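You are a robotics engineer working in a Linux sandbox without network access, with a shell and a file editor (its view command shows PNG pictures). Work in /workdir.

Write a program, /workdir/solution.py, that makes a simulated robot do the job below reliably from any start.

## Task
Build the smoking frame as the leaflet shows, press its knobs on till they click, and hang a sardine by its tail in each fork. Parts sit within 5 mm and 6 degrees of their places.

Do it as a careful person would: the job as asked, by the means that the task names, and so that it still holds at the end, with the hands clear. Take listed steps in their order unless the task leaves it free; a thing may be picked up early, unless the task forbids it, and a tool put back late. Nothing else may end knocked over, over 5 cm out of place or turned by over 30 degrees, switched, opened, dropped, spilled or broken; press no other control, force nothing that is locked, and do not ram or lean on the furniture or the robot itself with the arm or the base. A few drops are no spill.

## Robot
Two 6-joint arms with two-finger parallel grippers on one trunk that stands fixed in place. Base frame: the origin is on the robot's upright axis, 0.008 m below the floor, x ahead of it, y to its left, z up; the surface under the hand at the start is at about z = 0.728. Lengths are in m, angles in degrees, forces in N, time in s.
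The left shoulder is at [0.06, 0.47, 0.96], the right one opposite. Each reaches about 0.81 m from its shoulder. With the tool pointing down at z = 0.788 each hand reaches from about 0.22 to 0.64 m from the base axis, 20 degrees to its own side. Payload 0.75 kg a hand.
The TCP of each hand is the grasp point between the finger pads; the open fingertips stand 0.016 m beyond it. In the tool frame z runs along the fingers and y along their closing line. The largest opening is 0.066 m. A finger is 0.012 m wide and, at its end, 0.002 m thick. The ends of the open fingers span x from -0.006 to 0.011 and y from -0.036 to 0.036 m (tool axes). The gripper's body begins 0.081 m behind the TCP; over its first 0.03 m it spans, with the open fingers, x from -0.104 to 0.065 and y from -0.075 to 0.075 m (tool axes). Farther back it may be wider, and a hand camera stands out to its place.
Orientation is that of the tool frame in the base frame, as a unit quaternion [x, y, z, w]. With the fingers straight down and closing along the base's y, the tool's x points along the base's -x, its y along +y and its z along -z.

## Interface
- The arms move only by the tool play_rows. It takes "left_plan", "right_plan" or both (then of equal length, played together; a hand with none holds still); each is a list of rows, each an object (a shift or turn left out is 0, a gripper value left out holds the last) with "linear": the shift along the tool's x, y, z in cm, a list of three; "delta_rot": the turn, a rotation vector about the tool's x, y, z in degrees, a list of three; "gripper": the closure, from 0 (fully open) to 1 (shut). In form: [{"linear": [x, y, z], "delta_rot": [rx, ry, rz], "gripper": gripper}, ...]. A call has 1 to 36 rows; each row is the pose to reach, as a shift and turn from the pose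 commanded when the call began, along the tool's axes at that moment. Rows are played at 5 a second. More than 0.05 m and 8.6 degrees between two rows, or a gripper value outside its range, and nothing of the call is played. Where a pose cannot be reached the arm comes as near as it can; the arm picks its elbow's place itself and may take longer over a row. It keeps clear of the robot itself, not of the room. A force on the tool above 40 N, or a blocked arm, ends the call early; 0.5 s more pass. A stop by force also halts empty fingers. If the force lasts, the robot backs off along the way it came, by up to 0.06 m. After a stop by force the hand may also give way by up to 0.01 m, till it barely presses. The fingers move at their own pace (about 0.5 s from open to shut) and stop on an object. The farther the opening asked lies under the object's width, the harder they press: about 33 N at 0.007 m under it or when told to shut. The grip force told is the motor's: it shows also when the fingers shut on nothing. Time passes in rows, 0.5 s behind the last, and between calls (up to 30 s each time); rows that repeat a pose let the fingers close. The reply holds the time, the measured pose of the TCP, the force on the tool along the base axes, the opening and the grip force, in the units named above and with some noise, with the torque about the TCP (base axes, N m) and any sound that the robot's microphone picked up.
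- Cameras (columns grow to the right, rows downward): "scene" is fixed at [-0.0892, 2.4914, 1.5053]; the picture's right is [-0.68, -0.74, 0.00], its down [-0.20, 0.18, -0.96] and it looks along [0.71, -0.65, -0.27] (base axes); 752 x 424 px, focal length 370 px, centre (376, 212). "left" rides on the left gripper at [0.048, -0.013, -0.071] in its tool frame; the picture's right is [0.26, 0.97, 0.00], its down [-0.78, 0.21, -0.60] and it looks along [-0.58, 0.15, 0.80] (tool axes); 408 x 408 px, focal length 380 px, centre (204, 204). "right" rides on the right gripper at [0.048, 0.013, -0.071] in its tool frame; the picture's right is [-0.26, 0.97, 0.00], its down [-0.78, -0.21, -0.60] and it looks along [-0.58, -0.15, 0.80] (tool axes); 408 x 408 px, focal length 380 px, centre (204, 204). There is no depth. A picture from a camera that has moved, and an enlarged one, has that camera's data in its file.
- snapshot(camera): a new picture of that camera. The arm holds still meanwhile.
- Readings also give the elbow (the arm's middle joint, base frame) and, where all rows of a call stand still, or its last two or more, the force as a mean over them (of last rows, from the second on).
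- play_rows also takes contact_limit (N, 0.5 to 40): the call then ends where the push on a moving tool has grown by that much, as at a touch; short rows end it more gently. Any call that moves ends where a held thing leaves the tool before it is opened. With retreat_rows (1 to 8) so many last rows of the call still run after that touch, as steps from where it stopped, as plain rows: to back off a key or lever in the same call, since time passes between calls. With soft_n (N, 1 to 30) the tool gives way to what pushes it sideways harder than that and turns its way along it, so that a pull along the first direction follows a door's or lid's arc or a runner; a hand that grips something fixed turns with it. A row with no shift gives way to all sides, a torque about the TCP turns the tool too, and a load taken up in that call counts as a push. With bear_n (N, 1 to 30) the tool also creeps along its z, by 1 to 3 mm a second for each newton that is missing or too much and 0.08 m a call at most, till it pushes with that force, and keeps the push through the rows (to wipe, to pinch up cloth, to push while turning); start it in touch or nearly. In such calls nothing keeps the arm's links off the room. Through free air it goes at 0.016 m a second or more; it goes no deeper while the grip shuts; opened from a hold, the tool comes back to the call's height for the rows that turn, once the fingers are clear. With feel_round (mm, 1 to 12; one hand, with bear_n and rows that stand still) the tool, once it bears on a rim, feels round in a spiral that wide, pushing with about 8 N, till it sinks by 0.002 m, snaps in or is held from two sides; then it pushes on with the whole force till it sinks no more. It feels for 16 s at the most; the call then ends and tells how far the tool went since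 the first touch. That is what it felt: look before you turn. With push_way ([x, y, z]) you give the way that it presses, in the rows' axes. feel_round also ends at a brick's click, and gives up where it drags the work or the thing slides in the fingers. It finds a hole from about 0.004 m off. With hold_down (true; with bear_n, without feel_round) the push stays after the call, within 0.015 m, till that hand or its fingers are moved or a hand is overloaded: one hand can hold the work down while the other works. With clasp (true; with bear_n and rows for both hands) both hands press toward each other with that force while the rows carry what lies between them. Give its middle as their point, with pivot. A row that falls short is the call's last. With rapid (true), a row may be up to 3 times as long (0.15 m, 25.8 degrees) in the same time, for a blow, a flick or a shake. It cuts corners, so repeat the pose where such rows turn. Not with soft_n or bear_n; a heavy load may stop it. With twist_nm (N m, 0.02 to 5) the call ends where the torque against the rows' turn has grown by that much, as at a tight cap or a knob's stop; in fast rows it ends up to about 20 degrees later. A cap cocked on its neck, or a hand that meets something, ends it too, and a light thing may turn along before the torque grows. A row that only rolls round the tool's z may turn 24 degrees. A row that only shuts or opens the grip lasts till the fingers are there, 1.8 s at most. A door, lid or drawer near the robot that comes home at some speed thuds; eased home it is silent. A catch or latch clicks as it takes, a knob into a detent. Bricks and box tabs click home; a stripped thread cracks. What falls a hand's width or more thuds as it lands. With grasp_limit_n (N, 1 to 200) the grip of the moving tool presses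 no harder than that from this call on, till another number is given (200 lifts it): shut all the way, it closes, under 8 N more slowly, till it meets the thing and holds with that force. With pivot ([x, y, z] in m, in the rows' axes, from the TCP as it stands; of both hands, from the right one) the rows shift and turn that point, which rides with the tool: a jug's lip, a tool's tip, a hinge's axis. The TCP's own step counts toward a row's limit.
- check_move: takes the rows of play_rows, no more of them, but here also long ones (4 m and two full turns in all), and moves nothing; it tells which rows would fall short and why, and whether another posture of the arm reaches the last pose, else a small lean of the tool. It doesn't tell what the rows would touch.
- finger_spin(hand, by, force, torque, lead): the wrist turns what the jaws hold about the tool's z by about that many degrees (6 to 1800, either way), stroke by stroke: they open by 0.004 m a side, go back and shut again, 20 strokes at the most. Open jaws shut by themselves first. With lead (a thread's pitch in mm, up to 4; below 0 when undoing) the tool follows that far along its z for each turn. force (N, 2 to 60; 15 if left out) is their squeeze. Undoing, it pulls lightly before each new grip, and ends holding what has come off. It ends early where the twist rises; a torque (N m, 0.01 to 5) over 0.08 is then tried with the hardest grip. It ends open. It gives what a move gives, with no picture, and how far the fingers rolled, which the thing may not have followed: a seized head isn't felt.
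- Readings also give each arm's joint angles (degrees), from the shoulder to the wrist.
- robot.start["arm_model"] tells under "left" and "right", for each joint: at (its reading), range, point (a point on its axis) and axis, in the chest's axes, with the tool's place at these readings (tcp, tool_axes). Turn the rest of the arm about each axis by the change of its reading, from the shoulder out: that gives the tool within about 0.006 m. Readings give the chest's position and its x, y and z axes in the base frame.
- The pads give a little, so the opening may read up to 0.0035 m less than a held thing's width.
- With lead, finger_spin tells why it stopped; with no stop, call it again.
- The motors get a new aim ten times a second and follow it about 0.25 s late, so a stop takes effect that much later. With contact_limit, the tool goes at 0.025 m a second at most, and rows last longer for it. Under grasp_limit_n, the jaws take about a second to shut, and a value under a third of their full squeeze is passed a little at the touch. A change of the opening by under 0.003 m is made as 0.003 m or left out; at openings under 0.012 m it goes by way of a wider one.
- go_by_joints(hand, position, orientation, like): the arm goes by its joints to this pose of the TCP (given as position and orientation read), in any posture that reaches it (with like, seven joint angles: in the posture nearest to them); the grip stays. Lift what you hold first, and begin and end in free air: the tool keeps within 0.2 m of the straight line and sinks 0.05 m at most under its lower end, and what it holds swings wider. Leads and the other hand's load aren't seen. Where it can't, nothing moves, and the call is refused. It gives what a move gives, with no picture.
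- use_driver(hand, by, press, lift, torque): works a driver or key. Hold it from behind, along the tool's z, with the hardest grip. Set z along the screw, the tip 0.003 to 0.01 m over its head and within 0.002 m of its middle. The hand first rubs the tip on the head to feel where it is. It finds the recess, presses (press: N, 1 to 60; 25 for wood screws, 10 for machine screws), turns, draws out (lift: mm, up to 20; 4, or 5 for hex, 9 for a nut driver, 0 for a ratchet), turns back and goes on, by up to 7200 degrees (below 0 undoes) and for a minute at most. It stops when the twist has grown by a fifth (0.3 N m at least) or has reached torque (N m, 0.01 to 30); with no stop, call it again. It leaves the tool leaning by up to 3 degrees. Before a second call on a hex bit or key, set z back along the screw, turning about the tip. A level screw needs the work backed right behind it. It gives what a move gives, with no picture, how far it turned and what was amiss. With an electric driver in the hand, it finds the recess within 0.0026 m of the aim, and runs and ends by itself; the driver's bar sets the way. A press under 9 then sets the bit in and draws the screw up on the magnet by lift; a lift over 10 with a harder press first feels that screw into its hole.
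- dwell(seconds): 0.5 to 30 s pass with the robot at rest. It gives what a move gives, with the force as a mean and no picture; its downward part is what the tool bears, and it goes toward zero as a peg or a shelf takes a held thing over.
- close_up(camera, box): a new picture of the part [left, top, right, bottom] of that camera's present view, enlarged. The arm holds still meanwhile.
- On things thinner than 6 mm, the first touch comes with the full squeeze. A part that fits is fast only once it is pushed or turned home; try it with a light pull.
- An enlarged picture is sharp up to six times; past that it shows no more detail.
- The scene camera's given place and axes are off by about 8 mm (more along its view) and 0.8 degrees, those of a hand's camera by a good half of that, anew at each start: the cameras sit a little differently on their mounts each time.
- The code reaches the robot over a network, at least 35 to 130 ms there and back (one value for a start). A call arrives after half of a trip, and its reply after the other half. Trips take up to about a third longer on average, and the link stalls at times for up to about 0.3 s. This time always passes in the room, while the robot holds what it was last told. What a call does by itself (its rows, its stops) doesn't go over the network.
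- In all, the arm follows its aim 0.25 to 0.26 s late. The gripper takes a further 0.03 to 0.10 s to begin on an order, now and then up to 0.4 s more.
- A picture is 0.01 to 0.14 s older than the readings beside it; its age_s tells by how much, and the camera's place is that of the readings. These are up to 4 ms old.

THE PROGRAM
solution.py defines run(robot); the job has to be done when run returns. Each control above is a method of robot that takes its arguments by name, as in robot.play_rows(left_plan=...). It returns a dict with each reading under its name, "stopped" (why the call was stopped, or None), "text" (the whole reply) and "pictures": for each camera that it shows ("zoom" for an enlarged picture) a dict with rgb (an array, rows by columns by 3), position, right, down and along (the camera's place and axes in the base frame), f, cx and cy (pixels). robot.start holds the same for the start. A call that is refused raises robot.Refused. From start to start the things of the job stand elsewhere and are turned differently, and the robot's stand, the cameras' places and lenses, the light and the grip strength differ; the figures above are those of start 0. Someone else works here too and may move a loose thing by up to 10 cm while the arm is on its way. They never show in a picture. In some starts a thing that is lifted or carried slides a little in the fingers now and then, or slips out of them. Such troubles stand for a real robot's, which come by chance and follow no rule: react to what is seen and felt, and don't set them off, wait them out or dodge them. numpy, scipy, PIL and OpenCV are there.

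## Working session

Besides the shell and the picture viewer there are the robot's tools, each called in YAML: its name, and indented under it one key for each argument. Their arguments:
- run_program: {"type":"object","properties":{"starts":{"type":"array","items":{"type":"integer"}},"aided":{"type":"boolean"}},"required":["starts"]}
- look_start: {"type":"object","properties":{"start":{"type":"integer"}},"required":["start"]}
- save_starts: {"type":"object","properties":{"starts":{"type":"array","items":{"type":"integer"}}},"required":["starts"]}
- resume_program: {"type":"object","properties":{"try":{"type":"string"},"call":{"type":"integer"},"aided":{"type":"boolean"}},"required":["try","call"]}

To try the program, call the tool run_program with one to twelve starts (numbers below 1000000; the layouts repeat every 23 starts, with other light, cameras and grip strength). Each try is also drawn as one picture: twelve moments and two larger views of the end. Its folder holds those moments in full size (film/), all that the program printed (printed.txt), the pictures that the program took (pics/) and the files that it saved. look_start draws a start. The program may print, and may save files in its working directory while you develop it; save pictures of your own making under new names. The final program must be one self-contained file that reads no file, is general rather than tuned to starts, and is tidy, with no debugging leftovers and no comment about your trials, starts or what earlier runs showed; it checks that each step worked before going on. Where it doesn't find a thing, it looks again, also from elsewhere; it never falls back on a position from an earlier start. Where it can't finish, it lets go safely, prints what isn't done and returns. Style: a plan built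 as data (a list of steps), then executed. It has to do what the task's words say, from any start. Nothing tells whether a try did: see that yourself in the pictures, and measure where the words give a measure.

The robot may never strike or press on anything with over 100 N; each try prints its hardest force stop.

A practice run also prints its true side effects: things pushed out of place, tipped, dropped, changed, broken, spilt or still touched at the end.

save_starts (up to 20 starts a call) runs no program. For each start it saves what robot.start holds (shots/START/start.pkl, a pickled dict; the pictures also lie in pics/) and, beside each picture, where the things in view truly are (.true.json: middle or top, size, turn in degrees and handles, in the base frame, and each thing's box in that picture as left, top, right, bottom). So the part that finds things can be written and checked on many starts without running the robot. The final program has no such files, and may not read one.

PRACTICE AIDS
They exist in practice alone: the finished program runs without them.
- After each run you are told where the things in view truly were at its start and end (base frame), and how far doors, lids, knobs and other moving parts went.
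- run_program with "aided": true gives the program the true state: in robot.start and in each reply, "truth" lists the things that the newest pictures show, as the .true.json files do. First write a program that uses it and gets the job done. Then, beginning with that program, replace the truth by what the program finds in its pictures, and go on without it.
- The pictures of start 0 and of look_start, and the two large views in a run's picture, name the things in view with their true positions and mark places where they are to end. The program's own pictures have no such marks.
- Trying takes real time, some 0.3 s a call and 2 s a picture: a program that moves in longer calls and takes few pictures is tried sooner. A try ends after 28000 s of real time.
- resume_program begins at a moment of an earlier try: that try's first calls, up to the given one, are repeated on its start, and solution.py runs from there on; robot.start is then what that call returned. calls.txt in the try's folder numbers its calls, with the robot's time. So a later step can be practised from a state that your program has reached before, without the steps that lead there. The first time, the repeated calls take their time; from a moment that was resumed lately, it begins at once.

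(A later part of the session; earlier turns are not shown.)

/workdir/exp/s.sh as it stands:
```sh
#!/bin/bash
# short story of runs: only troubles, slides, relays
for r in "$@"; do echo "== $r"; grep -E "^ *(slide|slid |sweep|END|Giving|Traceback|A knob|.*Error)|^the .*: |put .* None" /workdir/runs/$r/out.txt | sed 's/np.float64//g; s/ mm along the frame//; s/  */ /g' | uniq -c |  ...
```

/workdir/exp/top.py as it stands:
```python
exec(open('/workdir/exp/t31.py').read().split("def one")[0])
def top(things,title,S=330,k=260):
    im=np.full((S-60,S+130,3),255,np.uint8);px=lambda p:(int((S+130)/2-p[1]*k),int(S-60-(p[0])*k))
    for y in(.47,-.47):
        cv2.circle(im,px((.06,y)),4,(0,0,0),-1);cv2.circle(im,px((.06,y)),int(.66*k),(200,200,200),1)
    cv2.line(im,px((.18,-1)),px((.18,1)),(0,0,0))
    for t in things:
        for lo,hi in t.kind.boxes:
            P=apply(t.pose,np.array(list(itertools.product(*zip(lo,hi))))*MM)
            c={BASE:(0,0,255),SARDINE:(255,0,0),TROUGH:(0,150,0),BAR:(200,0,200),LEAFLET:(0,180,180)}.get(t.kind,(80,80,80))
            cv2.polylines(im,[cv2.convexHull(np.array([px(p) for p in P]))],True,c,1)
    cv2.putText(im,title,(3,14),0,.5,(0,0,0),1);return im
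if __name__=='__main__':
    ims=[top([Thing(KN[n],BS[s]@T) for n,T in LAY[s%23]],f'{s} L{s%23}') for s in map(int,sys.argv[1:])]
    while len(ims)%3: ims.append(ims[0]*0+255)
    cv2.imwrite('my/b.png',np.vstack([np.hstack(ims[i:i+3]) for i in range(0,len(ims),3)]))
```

run_program:
  starts: [11,9,12,13,14,18,19,21,22]
  aided: true

```text
start 11: the program ran to its end; ended at 1836 s after 802 calls; force stops 0; side effects: none; picture: runs/034_start11/film.png
truly, at the start (base frame, m): frame base middle [0.458, 0.032, 0.736], turned -89.0 degrees; drip trough middle [0.336, 0.095, 0.729], turned -87.0 degrees; drip trough middle [0.624, -0.043, 0.729], turned 84.0 degrees; brined sardine middle [0.344, 0.402, 0.736], turned 84.0 degrees; brined sardine middle [0.409, 0.392, 0.736], turned 79.0 degrees; brined sardine middle [0.474, 0.433, 0.736], turned 78.0 degrees; brined sardine middle [0.46, -0.381, 0.736], turned -67.0 degrees; brined sardine middle [0.522, -0.358, 0.736], turned -72.0 degrees; brined sardine middle [0.644, -0.297, 0.73], turned -133.0 degrees; lock knob middle [0.297, 0.206, 0.733], turned 90.0 degrees; lock knob middle [0.356, -0.078, 0.733], turned -128.0 degrees; brining board middle [0.409, 0.39, 0.722], turned -99.0 degrees; leaflet middle [0.691, 0.351, 0.85], turned -98.0 degrees; brining board middle [0.521, -0.357, 0.722], turned -70.0 degrees
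truly, at the end (base frame, m): frame base middle [0.458, 0.032, 0.736], turned -89.0 degrees; frame post middle [0.486, 0.222, 0.843], turned 101.0 degrees; drip trough middle [0.449, -0.055, 0.737], turned -89.0 degrees; frame post middle [0.491, -0.157, 0.843], turned 63.0 degrees; drip trough middle [0.445, 0.119, 0.737], turned 91.0 degrees; fork bar middle [0.465, 0.032, 0.941], turned -89.0 degrees; brined sardine middle [0.471, 0.062, 0.872], turned -154.0 degrees; brined sardine middle [0.474, 0.119, 0.872], turned 12.0 degrees; brined sardine middle [0.473, 0.178, 0.872], turned -7.0 degrees; brined sardine middle [0.473, 0.004, 0.872], turned -147.0 degrees; brined sardine middle [0.469, -0.055, 0.872], turned -174.0 degrees; lock knob middle [0.484, 0.222, 0.959], turned 101.0 degrees

start 9: the program ran to its end; ended at 2188 s after 961 calls; force stops 0; side effects: none; picture: runs/034_start9/film.png
truly, at the start (base frame, m): frame base middle [0.627, -0.082, 0.737], turned -88.0 degrees; frame post middle [0.399, 0.301, 0.736], turned -13.0 degrees; drip trough middle [0.508, 0.024, 0.73], turned -98.0 degrees; frame post middle [0.324, -0.412, 0.736], turned -176.0 degrees; drip trough middle [0.448, -0.165, 0.73], turned -99.0 degrees; fork bar middle [0.374, -0.058, 0.738], turned -96.0 degrees; brined sardine middle [0.577, 0.291, 0.737], turned 87.0 degrees; brined sardine middle [0.643, 0.284, 0.737], turned 82.0 degrees; brined sardine middle [0.708, 0.277, 0.737], turned 85.0 degrees; brined sardine middle [0.538, -0.431, 0.737], turned -93.0 degrees; brined sardine middle [0.604, -0.438, 0.737], turned -98.0 degrees; brined sardine middle [0.715, -0.519, 0.732], turned -140.0 degrees; lock knob middle [0.493, 0.166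, 0.734], turned -59.0 degrees; lock knob middle [0.451, -0.393, 0.734], turned -70.0 degrees; post cradle middle [0.322, -0.399, 0.727], turned -86.0 degrees; bar rest middle [0.394, -0.06, 0.725], turned -96.0 degrees
truly, at the end (base frame, m): frame base middle [0.567, -0.078, 0.737], turned -97.0 degrees; frame post middle [0.622, 0.106, 0.844], turned 135.0 degrees; drip trough middle [0.567, 0.009, 0.738], turned -97.0 degrees; frame post middle [0.574, -0.271, 0.844], turned -13.0 degrees; drip trough middle [0.548, -0.161, 0.738], turned -97.0 degrees; fork bar middle [0.574, -0.079, 0.942], turned -97.0 degrees; brined sardine middle [0.604, 0.063, 0.873], turned -4.0 degrees; brined sardine middle [0.596, 0.006, 0.873], turned -161.0 degrees; brined sardine middle [0.585, -0.051, 0.873], turned 162.0 degrees; brined sardine middle [0.567, -0.224, 0.872], turned -98.0 degrees; brined sardine middle [0.574, -0.167, 0.872], turned 49.0 degrees; brined sardine middle [0.577, -0.109, 0.873], turned 170.0 degrees; lock knob middle [0.621, 0.106, 0.96], turned -37.0 degrees; lock knob middle [0.572, -0.27, 0.96], turned -2.0 degrees

start 12: the program ran to its end; ended at 1894 s after 843 calls; force stops 0; side effects: none; picture: runs/034_start12/film.png
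truly, at the start (base frame, m): frame base middle [0.543, -0.019, 0.733], turned -96.0 degrees; frame post middle [0.336, 0.375, 0.732], turned -1.0 degrees; drip trough middle [0.406, 0.123, 0.726], turned -91.0 degrees; frame post middle [0.249, -0.354, 0.732], turned 172.0 degrees; drip trough middle [0.399, -0.146, 0.726], turned -105.0 degrees; fork bar middle [0.307, 0.001, 0.734], turned -94.0 degrees; brined sardine middle [0.505, 0.346, 0.733], turned 83.0 degrees; brined sardine middle [0.57, 0.335, 0.733], turned 78.0 degrees; brined sardine middle [0.635, 0.323, 0.733], turned 81.0 degrees; brined sardine middle [0.385, -0.426, 0.733], turned 96.0 degrees; brined sardine middle [0.476, -0.376, 0.733], turned -100.0 degrees; brined sardine middle [0.679, -0.391, 0.723], turned -133.0 degrees; lock knob middle [0.396, 0.314, 0.73], turned -135.0 degrees; lock knob middle [0.336, -0.263, 0.73], turned -72.0 degrees; brining board middle [0.476, -0.375, 0.719], turned -98.0 degrees; bar rest middle [0.327, 0.0, 0.721], turned -94.0 degrees
truly, at the end (base frame, m): frame base middle [0.487, -0.029, 0.733], turned -80.0 degrees; frame post middle [0.483, 0.164, 0.84], turned 176.0 degrees; drip trough middle [0.463, 0.054, 0.734], turned -80.0 degrees; frame post middle [0.552, -0.21, 0.84], turned 51.0 degrees; drip trough middle [0.493, -0.114, 0.734], turned -80.0 degrees; fork bar middle [0.494, -0.027, 0.938], turned -80.0 degrees; brined sardine middle [0.478, 0.117, 0.869], turned 18.0 degrees; brined sardine middle [0.496, 0.003, 0.869], turned 21.0 degrees; brined sardine middle [0.488, 0.06, 0.869], turned -2.0 degrees; brined sardine middle [0.531, -0.168, 0.869], turned 32.0 degrees; brined sardine middle [0.518, -0.111, 0.869], turned 113.0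 degrees; brined sardine middle [0.507, -0.054, 0.869], turned 68.0 degrees; lock knob middle [0.481, 0.163, 0.956], turned 142.0 degrees; lock knob middle [0.55, -0.21, 0.956], turned -11.0 degrees

start 13: the program ran to its end; ended at 1837 s after 812 calls; force stops 0; side effects: none; picture: runs/034_start13/film.png
truly, at the start (base frame, m): frame base middle [0.508, -0.005, 0.735], turned -97.0 degrees; frame post middle [0.303, 0.389, 0.734], turned -9.0 degrees; drip trough middle [0.379, 0.165, 0.728], turned -92.0 degrees; frame post middle [0.33, -0.403, 0.734], turned -177.0 degrees; drip trough middle [0.391, -0.077, 0.728], turned -92.0 degrees; fork bar middle [0.268, 0.031, 0.736], turned -96.0 degrees; brined sardine middle [0.441, 0.362, 0.735], turned 87.0 degrees; brined sardine middle [0.507, 0.355, 0.735], turned 82.0 degrees; brined sardine middle [0.623, 0.392, 0.728], turned -102.0 degrees; brined sardine middle [0.439, -0.335, 0.735], turned -93.0 degrees; brined sardine middle [0.505, -0.342, 0.735], turned -98.0 degrees; brined sardine middle [0.641, -0.349, 0.728], turned -151.0 degrees; lock knob middle [0.366, 0.321, 0.732], turned -136.0 degrees; lock knob middle [0.357, -0.246, 0.732], turned 103.0 degrees; post cradle middle [0.328, -0.391, 0.725], turned -87.0 degrees; brining board middle [0.505, -0.341, 0.721], turned -96.0 degrees
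truly, at the end (base frame, m): frame base middle [0.468, 0.017, 0.735], turned -85.0 degrees; frame post middle [0.482, 0.209, 0.842], turned 167.0 degrees; drip trough middle [0.452, 0.101, 0.736], turned -85.0 degrees; drip trough middle [0.467, -0.068, 0.736], turned -85.0 degrees; fork bar middle [0.476, 0.018, 0.94], turned -85.0 degrees; brined sardine middle [0.474, 0.163, 0.871], turned 156.0 degrees; brined sardine middle [0.484, 0.048, 0.871], turned -143.0 degrees; brined sardine middle [0.475, 0.105, 0.871], turned 157.0 degrees; brined sardine middle [0.494, -0.068, 0.871], turned 158.0 degrees; brined sardine middle [0.499, -0.126, 0.871], turned 153.0 degrees; brined sardine middle [0.489, -0.01, 0.871], turned 155.0 degrees; lock knob middle [0.481, 0.209, 0.958], turned -59.0 degrees

start 14: the program ran to its end; ended at 2065 s after 895 calls; force stops 0; side effects: none; picture: runs/034_start14/film.png
truly, at the start (base frame, m): frame base middle [0.551, 0.086, 0.74], turned -92.0 degrees; frame post middle [0.338, 0.459, 0.74], turned -3.0 degrees; drip trough middle [0.432, 0.19, 0.734], turned -99.0 degrees; frame post middle [0.333, -0.301, 0.74], turned -172.0 degrees; drip trough middle [0.418, -0.035, 0.734], turned -86.0 degrees; fork bar middle [0.324, 0.1, 0.742], turned -93.0 degrees; brined sardine middle [0.496, 0.458, 0.741], turned 95.0 degrees; brined sardine middle [0.562, 0.46, 0.741], turned 90.0 degrees; brined sardine middle [0.628, 0.463, 0.741], turned 93.0 degrees; brined sardine middle [0.469, -0.308, 0.741], turned 95.0 degrees; brined sardine middle [0.555, -0.272, 0.741], turned -97.0 degrees; brined sardine middle [0.682, -0.319, 0.736], turned 39.0 degrees; lock knob middle [0.409, -0.166,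 0.737], turned 74.0 degrees; bar rest middle [0.345, 0.099, 0.729], turned -93.0 degrees; post cradle middle [0.336, 0.446, 0.731], turned -93.0 degrees; brining board middle [0.562, 0.459, 0.727], turned -88.0 degrees
truly, at the end (base frame, m): frame base middle [0.551, 0.086, 0.74], turned -92.0 degrees; drip trough middle [0.544, 0.171, 0.742], turned -92.0 degrees; frame post middle [0.575, -0.105, 0.847], turned 18.0 degrees; drip trough middle [0.538, -0.001, 0.742], turned -92.0 degrees; fork bar middle [0.558, 0.085, 0.945], turned -92.0 degrees; brined sardine middle [0.57, 0.114, 0.876], turned 157.0 degrees; brined sardine middle [0.574, 0.23, 0.876], turned 165.0 degrees; brined sardine middle [0.572, 0.172, 0.876], turned -164.0 degrees; brined sardine middle [0.565, -0.002, 0.876], turned 129.0 degrees; brined sardine middle [0.564, -0.06, 0.876], turned 172.0 degrees; brined sardine middle [0.563, 0.056, 0.877], turned -178.0 degrees; lock knob middle [0.586, 0.275, 0.964], turned 136.0 degrees; lock knob middle [0.573, -0.105, 0.964], turned -3.0 degrees

start 18: the program ran to its end; ended at 2824 s after 1255 calls; force stops 0; side effects: none; picture: runs/034_start18/film.png
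truly, at the start (base frame, m): frame base middle [0.622, 0.29, 0.747], turned -179.0 degrees; frame post middle [0.244, 0.722, 0.747], turned -11.0 degrees; drip trough middle [0.386, 0.478, 0.741], turned -97.0 degrees; frame post middle [0.272, -0.023, 0.747], turned -175.0 degrees; drip trough middle [0.358, 0.232, 0.741], turned -92.0 degrees; fork bar middle [0.246, 0.336, 0.749], turned -85.0 degrees; brined sardine middle [0.344, 0.756, 0.748], turned -91.0 degrees; brined sardine middle [0.413, 0.768, 0.748], turned 94.0 degrees; brined sardine middle [0.523, 0.754, 0.741], turned 101.0 degrees; brined sardine middle [0.454, -0.084, 0.748], turned -78.0 degrees; brined sardine middle [0.488, 0.013, 0.748], turned -78.0 degrees; brined sardine middle [0.624, -0.025, 0.741], turned 129.0 degrees; lock knob middle [0.298, 0.572, 0.744], turned -108.0 degrees; lock knob middle [0.327, 0.076, 0.744], turned -104.0 degrees; post cradle middle [0.27, -0.01, 0.738], turned -85.0 degrees; brining board middle [0.488, 0.015, 0.734], turned -76.0 degrees
truly, at the end (base frame, m): frame base middle [0.531, 0.236, 0.747], turned -156.0 degrees; frame post middle [0.717, 0.286, 0.855], turned -165.0 degrees; drip trough middle [0.608, 0.28, 0.749], turned 24.0 degrees; frame post middle [0.37, 0.131, 0.855], turned -65.0 degrees; drip trough middle [0.451, 0.209, 0.749], turned 24.0 degrees; fork bar middle [0.534, 0.23, 0.952], turned -156.0 degrees; brined sardine middle [0.618, 0.256, 0.883], turned -64.0 degrees; brined sardine middle [0.406, 0.161, 0.883], turned -72.0 degrees; brined sardine middle [0.563, 0.237, 0.884], turned 146.0 degrees; brined sardine middle [0.512, 0.208, 0.883], turned -70.0 degrees; brined sardine middle [0.459, 0.185, 0.883], turned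 -84.0 degrees; brined sardine middle [0.671, 0.279, 0.883], turned -78.0 degrees; lock knob middle [0.717, 0.287, 0.971], turned 145.0 degrees; lock knob middle [0.369, 0.132, 0.971], turned 45.0 degrees

start 19: the program ran to its end; ended at 1977 s after 904 calls; force stops 0; side effects: none; picture: runs/034_start19/film.png
truly, at the start (base frame, m): frame base middle [0.476, 0.039, 0.731], turned -91.0 degrees; frame post middle [0.246, 0.377, 0.73], turned 6.0 degrees; drip trough middle [0.353, 0.16, 0.724], turned -91.0 degrees; frame post middle [0.266, -0.306, 0.73], turned 175.0 degrees; drip trough middle [0.358, -0.092, 0.724], turned -87.0 degrees; fork bar middle [0.265, 0.038, 0.732], turned -90.0 degrees; brined sardine middle [0.399, 0.404, 0.731], turned 89.0 degrees; brined sardine middle [0.465, 0.4, 0.731], turned 84.0 degrees; brined sardine middle [0.58, 0.333, 0.721], turned -95.0 degrees; brined sardine middle [0.425, -0.394, 0.731], turned -130.0 degrees; brined sardine middle [0.543, -0.336, 0.731], turned -103.0 degrees; brined sardine middle [0.633, -0.337, 0.731], turned -124.0 degrees; lock knob middle [0.322, 0.311, 0.728], turned 118.0 degrees; lock knob middle [0.391, -0.248, 0.728], turned -64.0 degrees; post cradle middle [0.246, 0.365, 0.721], turned -84.0 degrees; post cradle middle [0.266, -0.293, 0.721], turned -95.0 degrees
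truly, at the end (base frame, m): frame base middle [0.476, 0.039, 0.731], turned -91.0 degrees; frame post middle [0.512, 0.228, 0.838], turned 118.0 degrees; drip trough middle [0.468, 0.127, 0.732], turned -91.0 degrees; drip trough middle [0.464, -0.047, 0.732], turned -92.0 degrees; fork bar middle [0.483, 0.039, 0.936], turned -92.0 degrees; brined sardine middle [0.496, 0.126, 0.867], turned 162.0 degrees; brined sardine middle [0.498, 0.184, 0.867], turned -149.0 degrees; brined sardine middle [0.49, 0.068, 0.867], turned -148.0 degrees; brined sardine middle [0.492, -0.048, 0.867], turned -140.0 degrees; brined sardine middle [0.49, -0.106, 0.867], turned 126.0 degrees; brined sardine middle [0.49, 0.01, 0.867], turned 156.0 degrees; lock knob middle [0.51, 0.228, 0.954], turned -154.0 degrees

start 21: the program ran to its end; ended at 2326 s after 987 calls; force stops 0; side effects: none; picture: runs/034_start21/film.png
truly, at the start (base frame, m): frame base middle [0.572, 0.034, 0.732], turned 81.0 degrees; frame post middle [0.358, 0.403, 0.731], turned -1.0 degrees; drip trough middle [0.448, 0.182, 0.726], turned -93.0 degrees; frame post middle [0.249, -0.285, 0.731], turned 174.0 degrees; drip trough middle [0.42, -0.03, 0.726], turned -88.0 degrees; fork bar middle [0.316, 0.053, 0.733], turned -97.0 degrees; brined sardine middle [0.507, 0.41, 0.733], turned 82.0 degrees; brined sardine middle [0.572, 0.397, 0.733], turned 77.0 degrees; brined sardine middle [0.636, 0.384, 0.733], turned 80.0 degrees; brined sardine middle [0.453, -0.282, 0.733], turned -106.0 degrees; brined sardine middle [0.536, -0.334, 0.733], turned -109.0 degrees; brined sardine middle [0.696, -0.353, 0.726], turned -14.0 degrees; lock knob middle [0.421, 0.374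, 0.729], turned -110.0 degrees; lock knob middle [0.323, -0.209, 0.729], turned 169.0 degrees; bar rest middle [0.337, 0.05, 0.721], turned -97.0 degrees; post cradle middle [0.249, -0.273, 0.723], turned -96.0 degrees
truly, at the end (base frame, m): frame base middle [0.549, 0.04, 0.732], turned 88.0 degrees; frame post middle [0.525, 0.231, 0.839], turned -179.0 degrees; drip trough middle [0.561, 0.125, 0.734], turned -92.0 degrees; frame post middle [0.512, -0.149, 0.839], turned 59.0 degrees; drip trough middle [0.554, -0.046, 0.734], turned -92.0 degrees; fork bar middle [0.542, 0.04, 0.937], turned 88.0 degrees; brined sardine middle [0.533, 0.07, 0.868], turned -27.0 degrees; brined sardine middle [0.535, 0.127, 0.868], turned 20.0 degrees; brined sardine middle [0.531, 0.011, 0.868], turned 20.0 degrees; brined sardine middle [0.526, -0.105, 0.868], turned 19.0 degrees; brined sardine middle [0.528, -0.046, 0.868], turned -20.0 degrees; brined sardine middle [0.541, 0.185, 0.868], turned 27.0 degrees; lock knob middle [0.527, 0.231, 0.956], turned -63.0 degrees; lock knob middle [0.513, -0.149, 0.956], turned 112.0 degrees

start 22: the program ran to its end; ended at 880 s after 330 calls; force stops 0; side effects: none; picture: runs/034_start22/film.png
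truly, at the start (base frame, m): frame base middle [0.675, -0.181, 0.736], turned -19.0 degrees; frame post middle [0.334, 0.34, 0.736], turned -11.0 degrees; drip trough middle [0.461, 0.08, 0.73], turned -175.0 degrees; frame post middle [0.267, -0.428, 0.736], turned 172.0 degrees; drip trough middle [0.405, -0.17, 0.73], turned -102.0 degrees; fork bar middle [0.308, -0.038, 0.738], turned -96.0 degrees; brined sardine middle [0.569, 0.261, 0.737], turned 85.0 degrees; brined sardine middle [0.635, 0.257, 0.737], turned 88.0 degrees; brined sardine middle [0.403, -0.417, 0.737], turned -96.0 degrees; brined sardine middle [0.468, -0.427, 0.737], turned -101.0 degrees; brined sardine middle [0.638, -0.43, 0.727], turned 87.0 degrees; lock knob middle [0.401, 0.268, 0.733], turned -68.0 degrees; lock knob middle [0.343, -0.306, 0.733], turned -92.0 degrees; bar rest middle [0.328, -0.04, 0.725], turned -96.0 degrees; post cradle middle [0.268, -0.415, 0.727], turned -98.0 degrees; brining board middle [0.468, -0.426, 0.723], turned -99.0 degrees
truly, at the end (base frame, m): frame base middle [0.599, -0.092, 0.736], turned -24.0 degrees; frame post middle [0.439, 0.015, 0.843], turned 146.0 degrees; drip trough middle [0.461, 0.08, 0.73], turned -175.0 degrees; frame post middle [0.267, -0.428, 0.736], turned 172.0 degrees; drip trough middle [0.405, -0.17, 0.73], turned -102.0 degrees; fork bar middle [0.308, -0.038, 0.738], turned -96.0 degrees; brined sardine middle [0.509, 0.311, 0.737], turned -87.0 degrees; brined sardine middle [0.569, 0.261, 0.737], turned 85.0 degrees; brined sardine middle [0.635, 0.257, 0.737], turned 88.0 degrees; brined sardine middle [0.403, -0.417, 0.737], turned -96.0 degrees; brined sardine middle [0.468, -0.427, 0.737], turned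 -101.0 degrees; brined sardine middle [0.638, -0.43, 0.727], turned 87.0 degrees
```

```bash
cd /workdir; exp/s.sh 034_start{11,9,12,13,14,18,19,21,22}
```

```text
== 034_start11
 sweep 19 116
 slide right trough 3.7 [-79. 3. 31.] [-32. 0.] [ 39. 65. 48. -30. 47. 61.] call 120
 slid [ 0.5777 -0.1223 0.7161] 83.85746324133832
 sweep 5 152
the fork bar at +0: it has shifted in the hand
 put 0 left None call 324
the fork bar at +0: the fork bar is not to be seen where it was expected
 sweep 6 345
the fork bar at +0: it has shifted in the hand
END 802 cpu 273
== 034_start9
 sweep 19 122
 slide right post 45.8 [-5. -4. 57.] [-60. -0.] [ 7. 53. 80. -85. -37. 57.] call 204
 slid [ 0.5837 -0.082 0.7177] -103.43913914713735
 sweep 6 244
the trough at -86: the trough is not to be seen where it was expected
 sweep 5 258
 slide left post 35.4 [-7. 0. 57.] [-60. 0.] [ 23. 64. 58. -97. -33. 76.] call 258
 slid [ 0.5789 -0.0849 0.7172] -93.28833310256213
 sweep 6 292
 slide left sardine 3.7 [-21. 1. 12.] [14.1309 -7.6743] [16. 65. 43. 15. 63. 90.] call 681
 slid [0.5889 0.3256 0.7359] 81.43158267921302
 sweep 4 711
 slide right sardine 2.7 [47. -3. 11.] [-37.5478 -5.7708] [-11. 53. 70. 24. 31. -44.] call 760
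 slid [ 0.6802 -0.5334 0.7323] -140.6903649786413
 sweep 4 791
 slide PUSH left sardine 5.4 [-19. -9. 31.] [19. 61. 56. -4. 21. 4.] call 833
 sweep 5 851
 sweep 5 861
 put -29 left None call 868
END 961 cpu 335
== 034_start12
 sweep 19 113
the trough at -86: stopped in row 11 (left hand): the held thing left the tool; the commanded pose is now the measured one
 sweep 4 218
 slide left post 22.2 [-7. 0. 57.] [-60. 0.] [ 27. 46. 98. -18. -25. 12.] call 282
 slid [ 0.4897 -0.0272 0.7121] -77.54222651366835
 sweep 6 328
 slide right sardine 2.2 [-22. -3. 13.] [-27.8129 -13.9865] [ 4. 61. 59. 26. 36. -63.] call 727
 slid [ 0.6746 -0.3549 0.7226] -132.49488246221213
 sweep 5 760
END 843 cpu 271
== 034_start13
 sweep 18 126
 slide left post 15.4 [-7. 0. 57.] [-60. 0.] [ 26. 44. 105. -20. -29. 12.] call 283
 slid [0.4795 0.0186 0.7132] -82.18323573057936
 sweep 6 324
 slide left sardine 4.9 [-75. -7. 9.] [ 0.2179 -37.6362] [-1. 52. 72. 6. 41. 73.] call 703
 slid [0.575 0.3767 0.7268] -102.47067634283529
 sweep 5 737
END 812 cpu 272
== 034_start14
 sweep 19 116
the fork bar at +0: stopped in row 6 (left hand): the held thing left the tool; the commanded pose is now the measured one
 sweep 6 309
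 put -29 right None call 652
 slide left sardine 1.1 [-32. 6. 2.] [ 5.0547 71.3965] [ 12. 40. 93. -18. 53. -60.] call 708
 slid [0.5 0.4261 0.7377] 94.57726928856003
 sweep 4 737
END 895 cpu 295
== 034_start18
 sweep 19 133
 slide left base 76.0 [189. 34. 35.] [0. 0.] [ 30. 34. 102. 0. 44. -29.] call 133
 slid [0.6171 0.2444 0.7283] -160.5920393459475
 sweep 5 166
 slide left base 73.4 [-112. -41. 25.] [-48. 0.] [ 21. 64. 57. -59. 32. 83.] call 166
 slid [0.5988 0.2745 0.7282] -152.5081163818386
 sweep 5 196
 slide left post 59.6 [-7. 0. 57.] [-60. 0.] [ 31. 35. 125. -28. -42. 11.] call 396
 slid [0.5246 0.2404 0.7273] -155.21863378638952
 sweep 6 435
the knob at -190: the base is not to be seen where it was expected
 sweep 6 579
      2 the sardine at +29: it has shifted in the hand
 put 29 right None call 765
 put 87 right None call 830
 slide left sardine 2.2 [-27. 4. 11.] [-15.1337 -17.4877] [-23. 55. 64. -18. 67. 84.] call 899
 slid [0.4677 0.7723 0.7411] 100.23620701593119
 sweep 5 931
 slide PUSH right sardine 6.1 [-19. -9. 30.] [37. 68. 44. 4. 21. -5.] call 991
 sweep 6 1018
 sweep 5 1030
 slide right sardine 2.8 [-67. 5. 6.] [-38.3113 -22.9121] [ 27. 56. 65. 32. 41. -65.] call 1034
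 slid [ 0.5736 -0.1003 0.7403] 95.82292753228101
 sweep 5 1064
 put -145 right None call 1071
END 1255 cpu 435
== 034_start19
 sweep 19 122
the trough at +86: stopped in row 13 (right hand): the held thing left the tool; the commanded pose is now the measured one
 sweep 4 274
the sardine at -87: it does not go in
 slide left sardine 5.1 [42. -4. 14.] [ 15.6592 -18.6941] [15. 48. 83. 23. 33. 81.] call 772
 slid [0.5319 0.3793 0.7203] -94.31552870968547
 sweep 5 805
END 904 cpu 304
== 034_start21
 sweep 19 120
 sweep 19 166
 sweep 19 212
 slide left post 3.6 [-6. 2. 57.] [-60. 0.] [ 19. 42. 108. -33. -34. 18.] call 293
 slid [0.5557 0.0425 0.7131] 90.1749787488541
 sweep 6 327
the knob at -190: it lies elsewhere
 put 145 right None call 858
END 987 cpu 310
== 034_start22
 sweep 19 119
 sweep 19 168
 sweep 19 208
 slide right base 82.7 [-190. 29. 35.] [-35. 0.] [ 32. 52. 77. 47. 37. -84.] call 208
 slid [ 0.6653 -0.1161 0.7165] -35.38684877434966
 sweep 6 251
 slide left base 71.7 [-192. 31. 35.] [-35. 0.] [ 51. 60. 58. -35. 38. 61.] call 251
 slid [ 0.599 -0.0873 0.717 ] -23.300156092406297
 sweep 6 289
     14 the post at +190: no hand can bring it
Giving up: the post at +190 keeps failing
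END 330 cpu 163
```

```bash
cd /workdir && cat exp/plan.py | head -30; python3 exp/plan.py 034_start22:209 034_start22 034_start18:134 && for r in 034_start21 034_start22 030_start16; do echo $r; sed -n '1,/try/p' runs/$r/out.txt | grep -E "^    (board|cradle|post|knob|trough|fork|sardine)|sweep" | awk '{printf "%s %s %s; ", $1,$2,$3}'; echo; done
```

```text
exec(open('/workdir/exp/state.py').read())
exec('def top'+open('/workdir/exp/top.py').read().split('def top')[1].split("if __name__")[0])
ims=[]
for a in sys.argv[1:]:
    r,_,n=a.partition(':');J=job(r,int(n or 10**9));im=top(J.room.things,a,460,380)
    T,h=J.room.mat;P=apply(inv(T[0]),np.array([(1,1,0),(1,-1,0),(-1,-1,0),(-1,1,0)])*h[0])
    cv2.polylines(im,[np.array([(int(295-p[1]*380),int(400-p[0]*380)) for p in P])],True,(0,200,0),1);ims.append(im)
while len(ims)%2: ims.append(ims[0]*0+255)
cv2.imwrite('my/b.png',np.vstack([np.hstack(ims[i:i+2]) for i in range(0,len(ims),2)]))
034_start21
sweep 19 120; board 0.97 0.0; board 0.79 0.0; board 0.55 0.64; fork bar 0.84; fork bar 0.75; fork bar 0.71; trough 0.87 0.0; trough 0.87 0.0; trough 0.37 0.0; cradle 0.58 0.0; cradle 0.53 0.0; sardine 0.79 0.0; sardine 0.77 0.0; sardine 0.76 0.0; sardine 0.75 0.0; sardine 0.7 0.0; sardine 0.63 0.0; sardine 0.62 0.0; sardine 0.39 0.4; post 0.6 0.0; post 0.6 0.0; knob 0.67 0.0; knob 0.64 0.0; sweep 19 166; sweep 19 212; 
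034_start22
sweep 19 119; board 0.96 0.0; board 0.86 0.0; board 0.48 0.68; board 0.44 0.8; fork bar 0.81; fork bar 0.62; fork bar 0.59; trough 0.84 0.0; trough 0.77 0.0; cradle 0.6 0.0; cradle 0.52 0.0; sardine 0.77 0.0; sardine 0.76 0.0; sardine 0.71 0.0; sardine 0.69 0.0; sardine 0.68 0.0; sardine 0.65 1.0; sardine 0.55 0.0; sardine 0.37 0.33; post 0.62 0.05; post 0.41 0.0; knob 0.66 0.0; knob 0.57 0.0; sweep 19 168; sweep 19 208; 
030_start16
sweep 19 117; board 0.89 0.0; board 0.86 0.0; board 0.46 0.8; board 0.46 0.8; fork bar 0.81; fork bar 0.66; fork bar 0.65; trough 0.86 0.0; trough 0.85 0.0; trough 0.36 0.0; cradle 0.57 0.0; cradle 0.54 0.0; sardine 0.7 0.0; sardine 0.7 0.0; sardine 0.69 0.0; sardine 0.68 0.0; sardine 0.67 0.0; sardine 0.57 0.0; sardine 0.5 0.6; post 0.59 0.1; post 0.44 0.0; post 0.4 0.0; knob 0.7 0.0; knob 0.59 0.0; sweep 19 167; cradle 0.71 0.0; 
```

View /workdir/my/b.png

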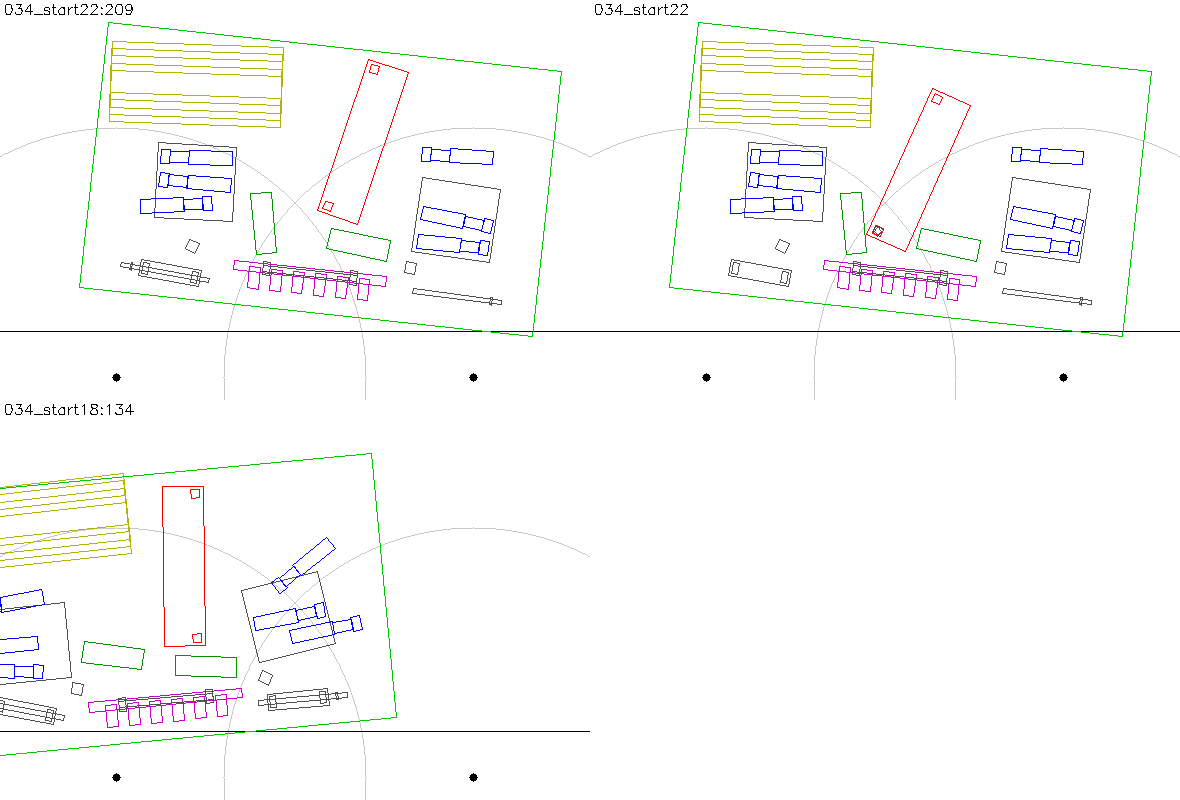

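```bash
cd /workdir && for r in 034_start21 034_start22 030_start16; do echo $r; sed -n '1,/try/p' runs/$r/out.txt | grep -A1 -E "^    (cradle)" | cut -c1-120; done; grep -A14 "slide .* base" runs/034_start22/out.txt | grep -vE "settle|sweep" | cut -c1-140; sed -n '/fork bar.*try 0/,/knob.*try/p' runs/034_start11/out.txt | grep -vE "settle|lag" | cut -c1-130 | head -40
```

```text
034_start21
    cradle 0.58 0.0 [0.3582 0.3892 0.7153]
    cradle 0.53 0.0 [ 0.2518 -0.2736  0.7168]
     inspected 0.49 [ 0.2512 -0.2736  0.7176] [-0.6 -0.   0.8] [-0.1435  0.1929]
034_start22
    cradle 0.6 0.0 [0.3335 0.3295 0.7176]
    cradle 0.52 0.0 [ 0.2725 -0.4138  0.7195]
     inspected 0.44 [ 0.273  -0.4131  0.7217] [0.5 0.8 2.2] [0.2107 0.0653]
030_start16
    cradle 0.57 0.0 [0.273  0.2743 0.7116]
    cradle 0.54 0.0 [ 0.3494 -0.4205  0.7118]
     inspected 0.44 [ 0.3491 -0.4199  0.7122] [-0.4  0.7  0.3] [0.2409 1.0484]
--
    cradle 0.71 0.0 [ 0.3489 -0.4205  0.7115]
the clearing of the posts' surroundings try 1 call 167
  slide right base 82.7 [-190.   29.   35.] [-35.   0.] [ 32.  52.  77.  47.  37. -84.] call 208
    fit 211 base [ 0.   1.1  0.1 -0.  -0.  -0.1] 0.65
    shut 21.5
   haul [-0.  -0.1 -0. ] [-0.   -0.01  0.01 -0.02  0.    0.02] [-0.4 -1.8 -1.1] 0.0215
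   haul [0.6 7.5 0.1] [ 0.62  2.06 -2.67  0.56 -0.17  0.06] [-8.4 -8.7  2.1] 0.0215
   haul [-3.2  5.6  0.2] [ 1.3   2.36 -2.98  0.82 -0.24  0.06] [-7.8 -9.9  3.3] 0.0215
   haul [-5.6  7.2  0.3] [ 2.28  2.7  -3.9   0.62 -0.19  0.1 ] [ -6.1 -11.1   2.4] 0.0215
   haul [-7.5  7.8  0.3] [ 3.38  2.63 -4.16  0.47 -0.11  0.12] [ -1.3 -11.5   0.8] 0.0215
   haul [-3.6  0.5  0.5] [ 3.56  1.57 -2.87  0.56  0.03  0.11] [ -0.2 -10.4  -0.9] 0.0215
   haul [ 1.8 -1.3  0.5] [ 3.35  1.69 -3.48  0.42  0.07  0.13] [  0.2 -10.5  -2.2] 0.0215
   haul [ 1.6 -0.4  0.3] [ 3.24  2.01 -4.17  0.32  0.06  0.16] [ -2.9 -13.8  -0.6] 0.0215
   haul [-0.  -0.8  0.2] [ 3.17  0.92 -1.94  0.71 -0.14  0.13] [ -3.7 -14.9   0.5] 0.0215
   haul [-0.3  3.2  0.2] [ 3.45  2.26 -4.33  0.55 -0.09  0.17] [ -3.  -15.2   2. ] 0.0215
--
  slide left base 71.7 [-192.   31.   35.] [-35.   0.] [ 51.  60.  58. -35.  38.  61.] call 251
    fit 257 base [ 2.2 -0.8 -0.7 -0.   0.  -0.2] 0.82
    shut 21.5
   haul [ 0.1 -0.1 -0. ] [ 0.    0.03  0.06 -0.06 -0.03  0.01] [-2.   3.8  1.3] 0.0215
   haul [-9.5 -0.5  0.1] [ 0.81 -3.25  4.68  0.16  0.16  0.09] [ 10.9 -10.   -4.6] 0.0215
   haul [-6.  -5.   0.2] [ 1.57 -2.85  3.1   0.82  0.41  0.06] [ 14.1 -11.7  -6.3] 0.0215
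   haul [-5.4 -4.4  0.3] [ 2.28 -3.06  3.02  1.01  0.49  0.06] [14.4 -8.6 -5. ] 0.0215
   haul [ 0.2 -0.3  0.2] [ 2.29 -3.08  3.16  0.85  0.44  0.07] [14.3 -7.3 -4.9] 0.0215
   haul [ 0.8  1.9 -0.1] [ 2.04 -3.72  4.05  1.03  0.4   0.06] [13.8 -7.2 -4.9] 0.0215
   haul [3.1 2.4 0. ] [ 1.61 -3.35  3.15  1.24  0.47  0.04] [ 13.9 -10.1  -4.3] 0.0215
   haul [-0.2  1.4 -0.1] [ 1.62 -3.8   4.21  0.96  0.5   0.11] [13.2 -9.8 -6. ] 0.0215
   haul [ 0.2 -0.3 -0.2] [ 1.64 -3.48  3.88  0.9   0.49  0.11] [12.6 -9.8 -5.7] 0.0215
   haul [-2.2 -1.3 -0.3] [ 1.84 -3.63  4.04  1.12  0.47  0.08] [13.1 -9.4  0.1] 0.0215
the fork bar at +0 mm along the frame try 0.5 call 307
    fit 311 fork bar [ 0.5  0.9  0.3  0.   0.  -0. ] 0.77
    shut 18.2
  put 0 left (np.float64(1.0), array([ 38.,  41.,  52.,  25.,  68., -57.])) call 315
    fit 322 post [-0.  -0.1  1.1 -0.1 -0.  -0. ] 0.65
    fit 322 post [-0.8  0.   1.2 -0.2 -0.1  0. ] 0.79
    fit 322 fork bar [  1.6  -0.8   2.7 -10.6  -0.3   6. ] 0.81
the fork bar at +0 mm along the frame: it has shifted in the hand
the fork bar at +0 mm along the frame try 1.5 call 322
  put 0 left None call 324
the fork bar at +0 mm along the frame try 2.0 call 329
    fit 332 fork bar [-0.6  7.1 -0.3  0.  -0.  -0.4] 0.46
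the fork bar at +0 mm along the frame: the fork bar is not to be seen where it was expected
the fork bar at +0 mm along the frame try 3.0 call 332
  sweep 6 345
    fork bar 0.87 0.0 [0.2451 0.0104 0.7365]
    fork bar 0.87 1.0 [0.2451 0.0104 0.7366]
    fork bar 0.7 0.85 [0.2445 0.0681 0.7368]
    fork bar 0.68 0.85 [ 0.2461 -0.0479  0.7367]
    fork bar 0.67 0.85 [ 0.2461 -0.0477  0.7364]
    fit 348 fork bar [-0.   0.2  0.   0.  -0.  -0.2] 0.77
    shut 18.6
  put 0 left (np.float64(1.4), array([ 35.,  37.,  63.,  38.,  59., -68.])) call 352
    fit 362 post [-0.1 -0.1  0.3  0.1  0.1  0. ] 0.79
    fit 362 post [-0.2 -0.2 -0.3  0.1  0.   0. ] 0.81
    fit 362 fork bar [  1.9  -0.8   0.3 -10.9  -0.3   8.8] 0.72
the fork bar at +0 mm along the frame: it has shifted in the hand
the fork bar at +0 mm along the frame try 4.0 call 362
  put 0 left (np.float64(3.3), array([ 33.,  47.,  47.,  41.,  76., -58.])) call 366
    fit 373 post [ 0.2 -0.2  0.4 -0.   0.  -0. ] 0.76
    fit 373 post [-0.   0.4  0.4  0.   0.  -0. ] 0.78
    fit 373 fork bar [ 0.1  0.5 -0.6  0.2 -0.   0. ] 0.76
  hover off 2.3 0.2
    fit 385 post [ 0.  -0.   0.3  0.   0.1 -0. ] 0.81
    fit 385 post [-0.1  0.3  0.4 -0.6 -0.2  0. ] 0.72
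    fit 385 fork bar [-0.  -0.3  0.4  0.2 -0.2 -0.1] 0.77
  end off 2.1 [2.1237 0.4597]
    fit 392 post [ 0.  -0.1 -0.   0.  -0.1 -0. ] 0.61
    fit 392 post [-0.2  0.1 -0.1  0.5  0.3 -0. ] 0.71
    fit 392 fork bar [ 0.3  0.2  0.   1.2 -0.1 -0. ] 0.72
```

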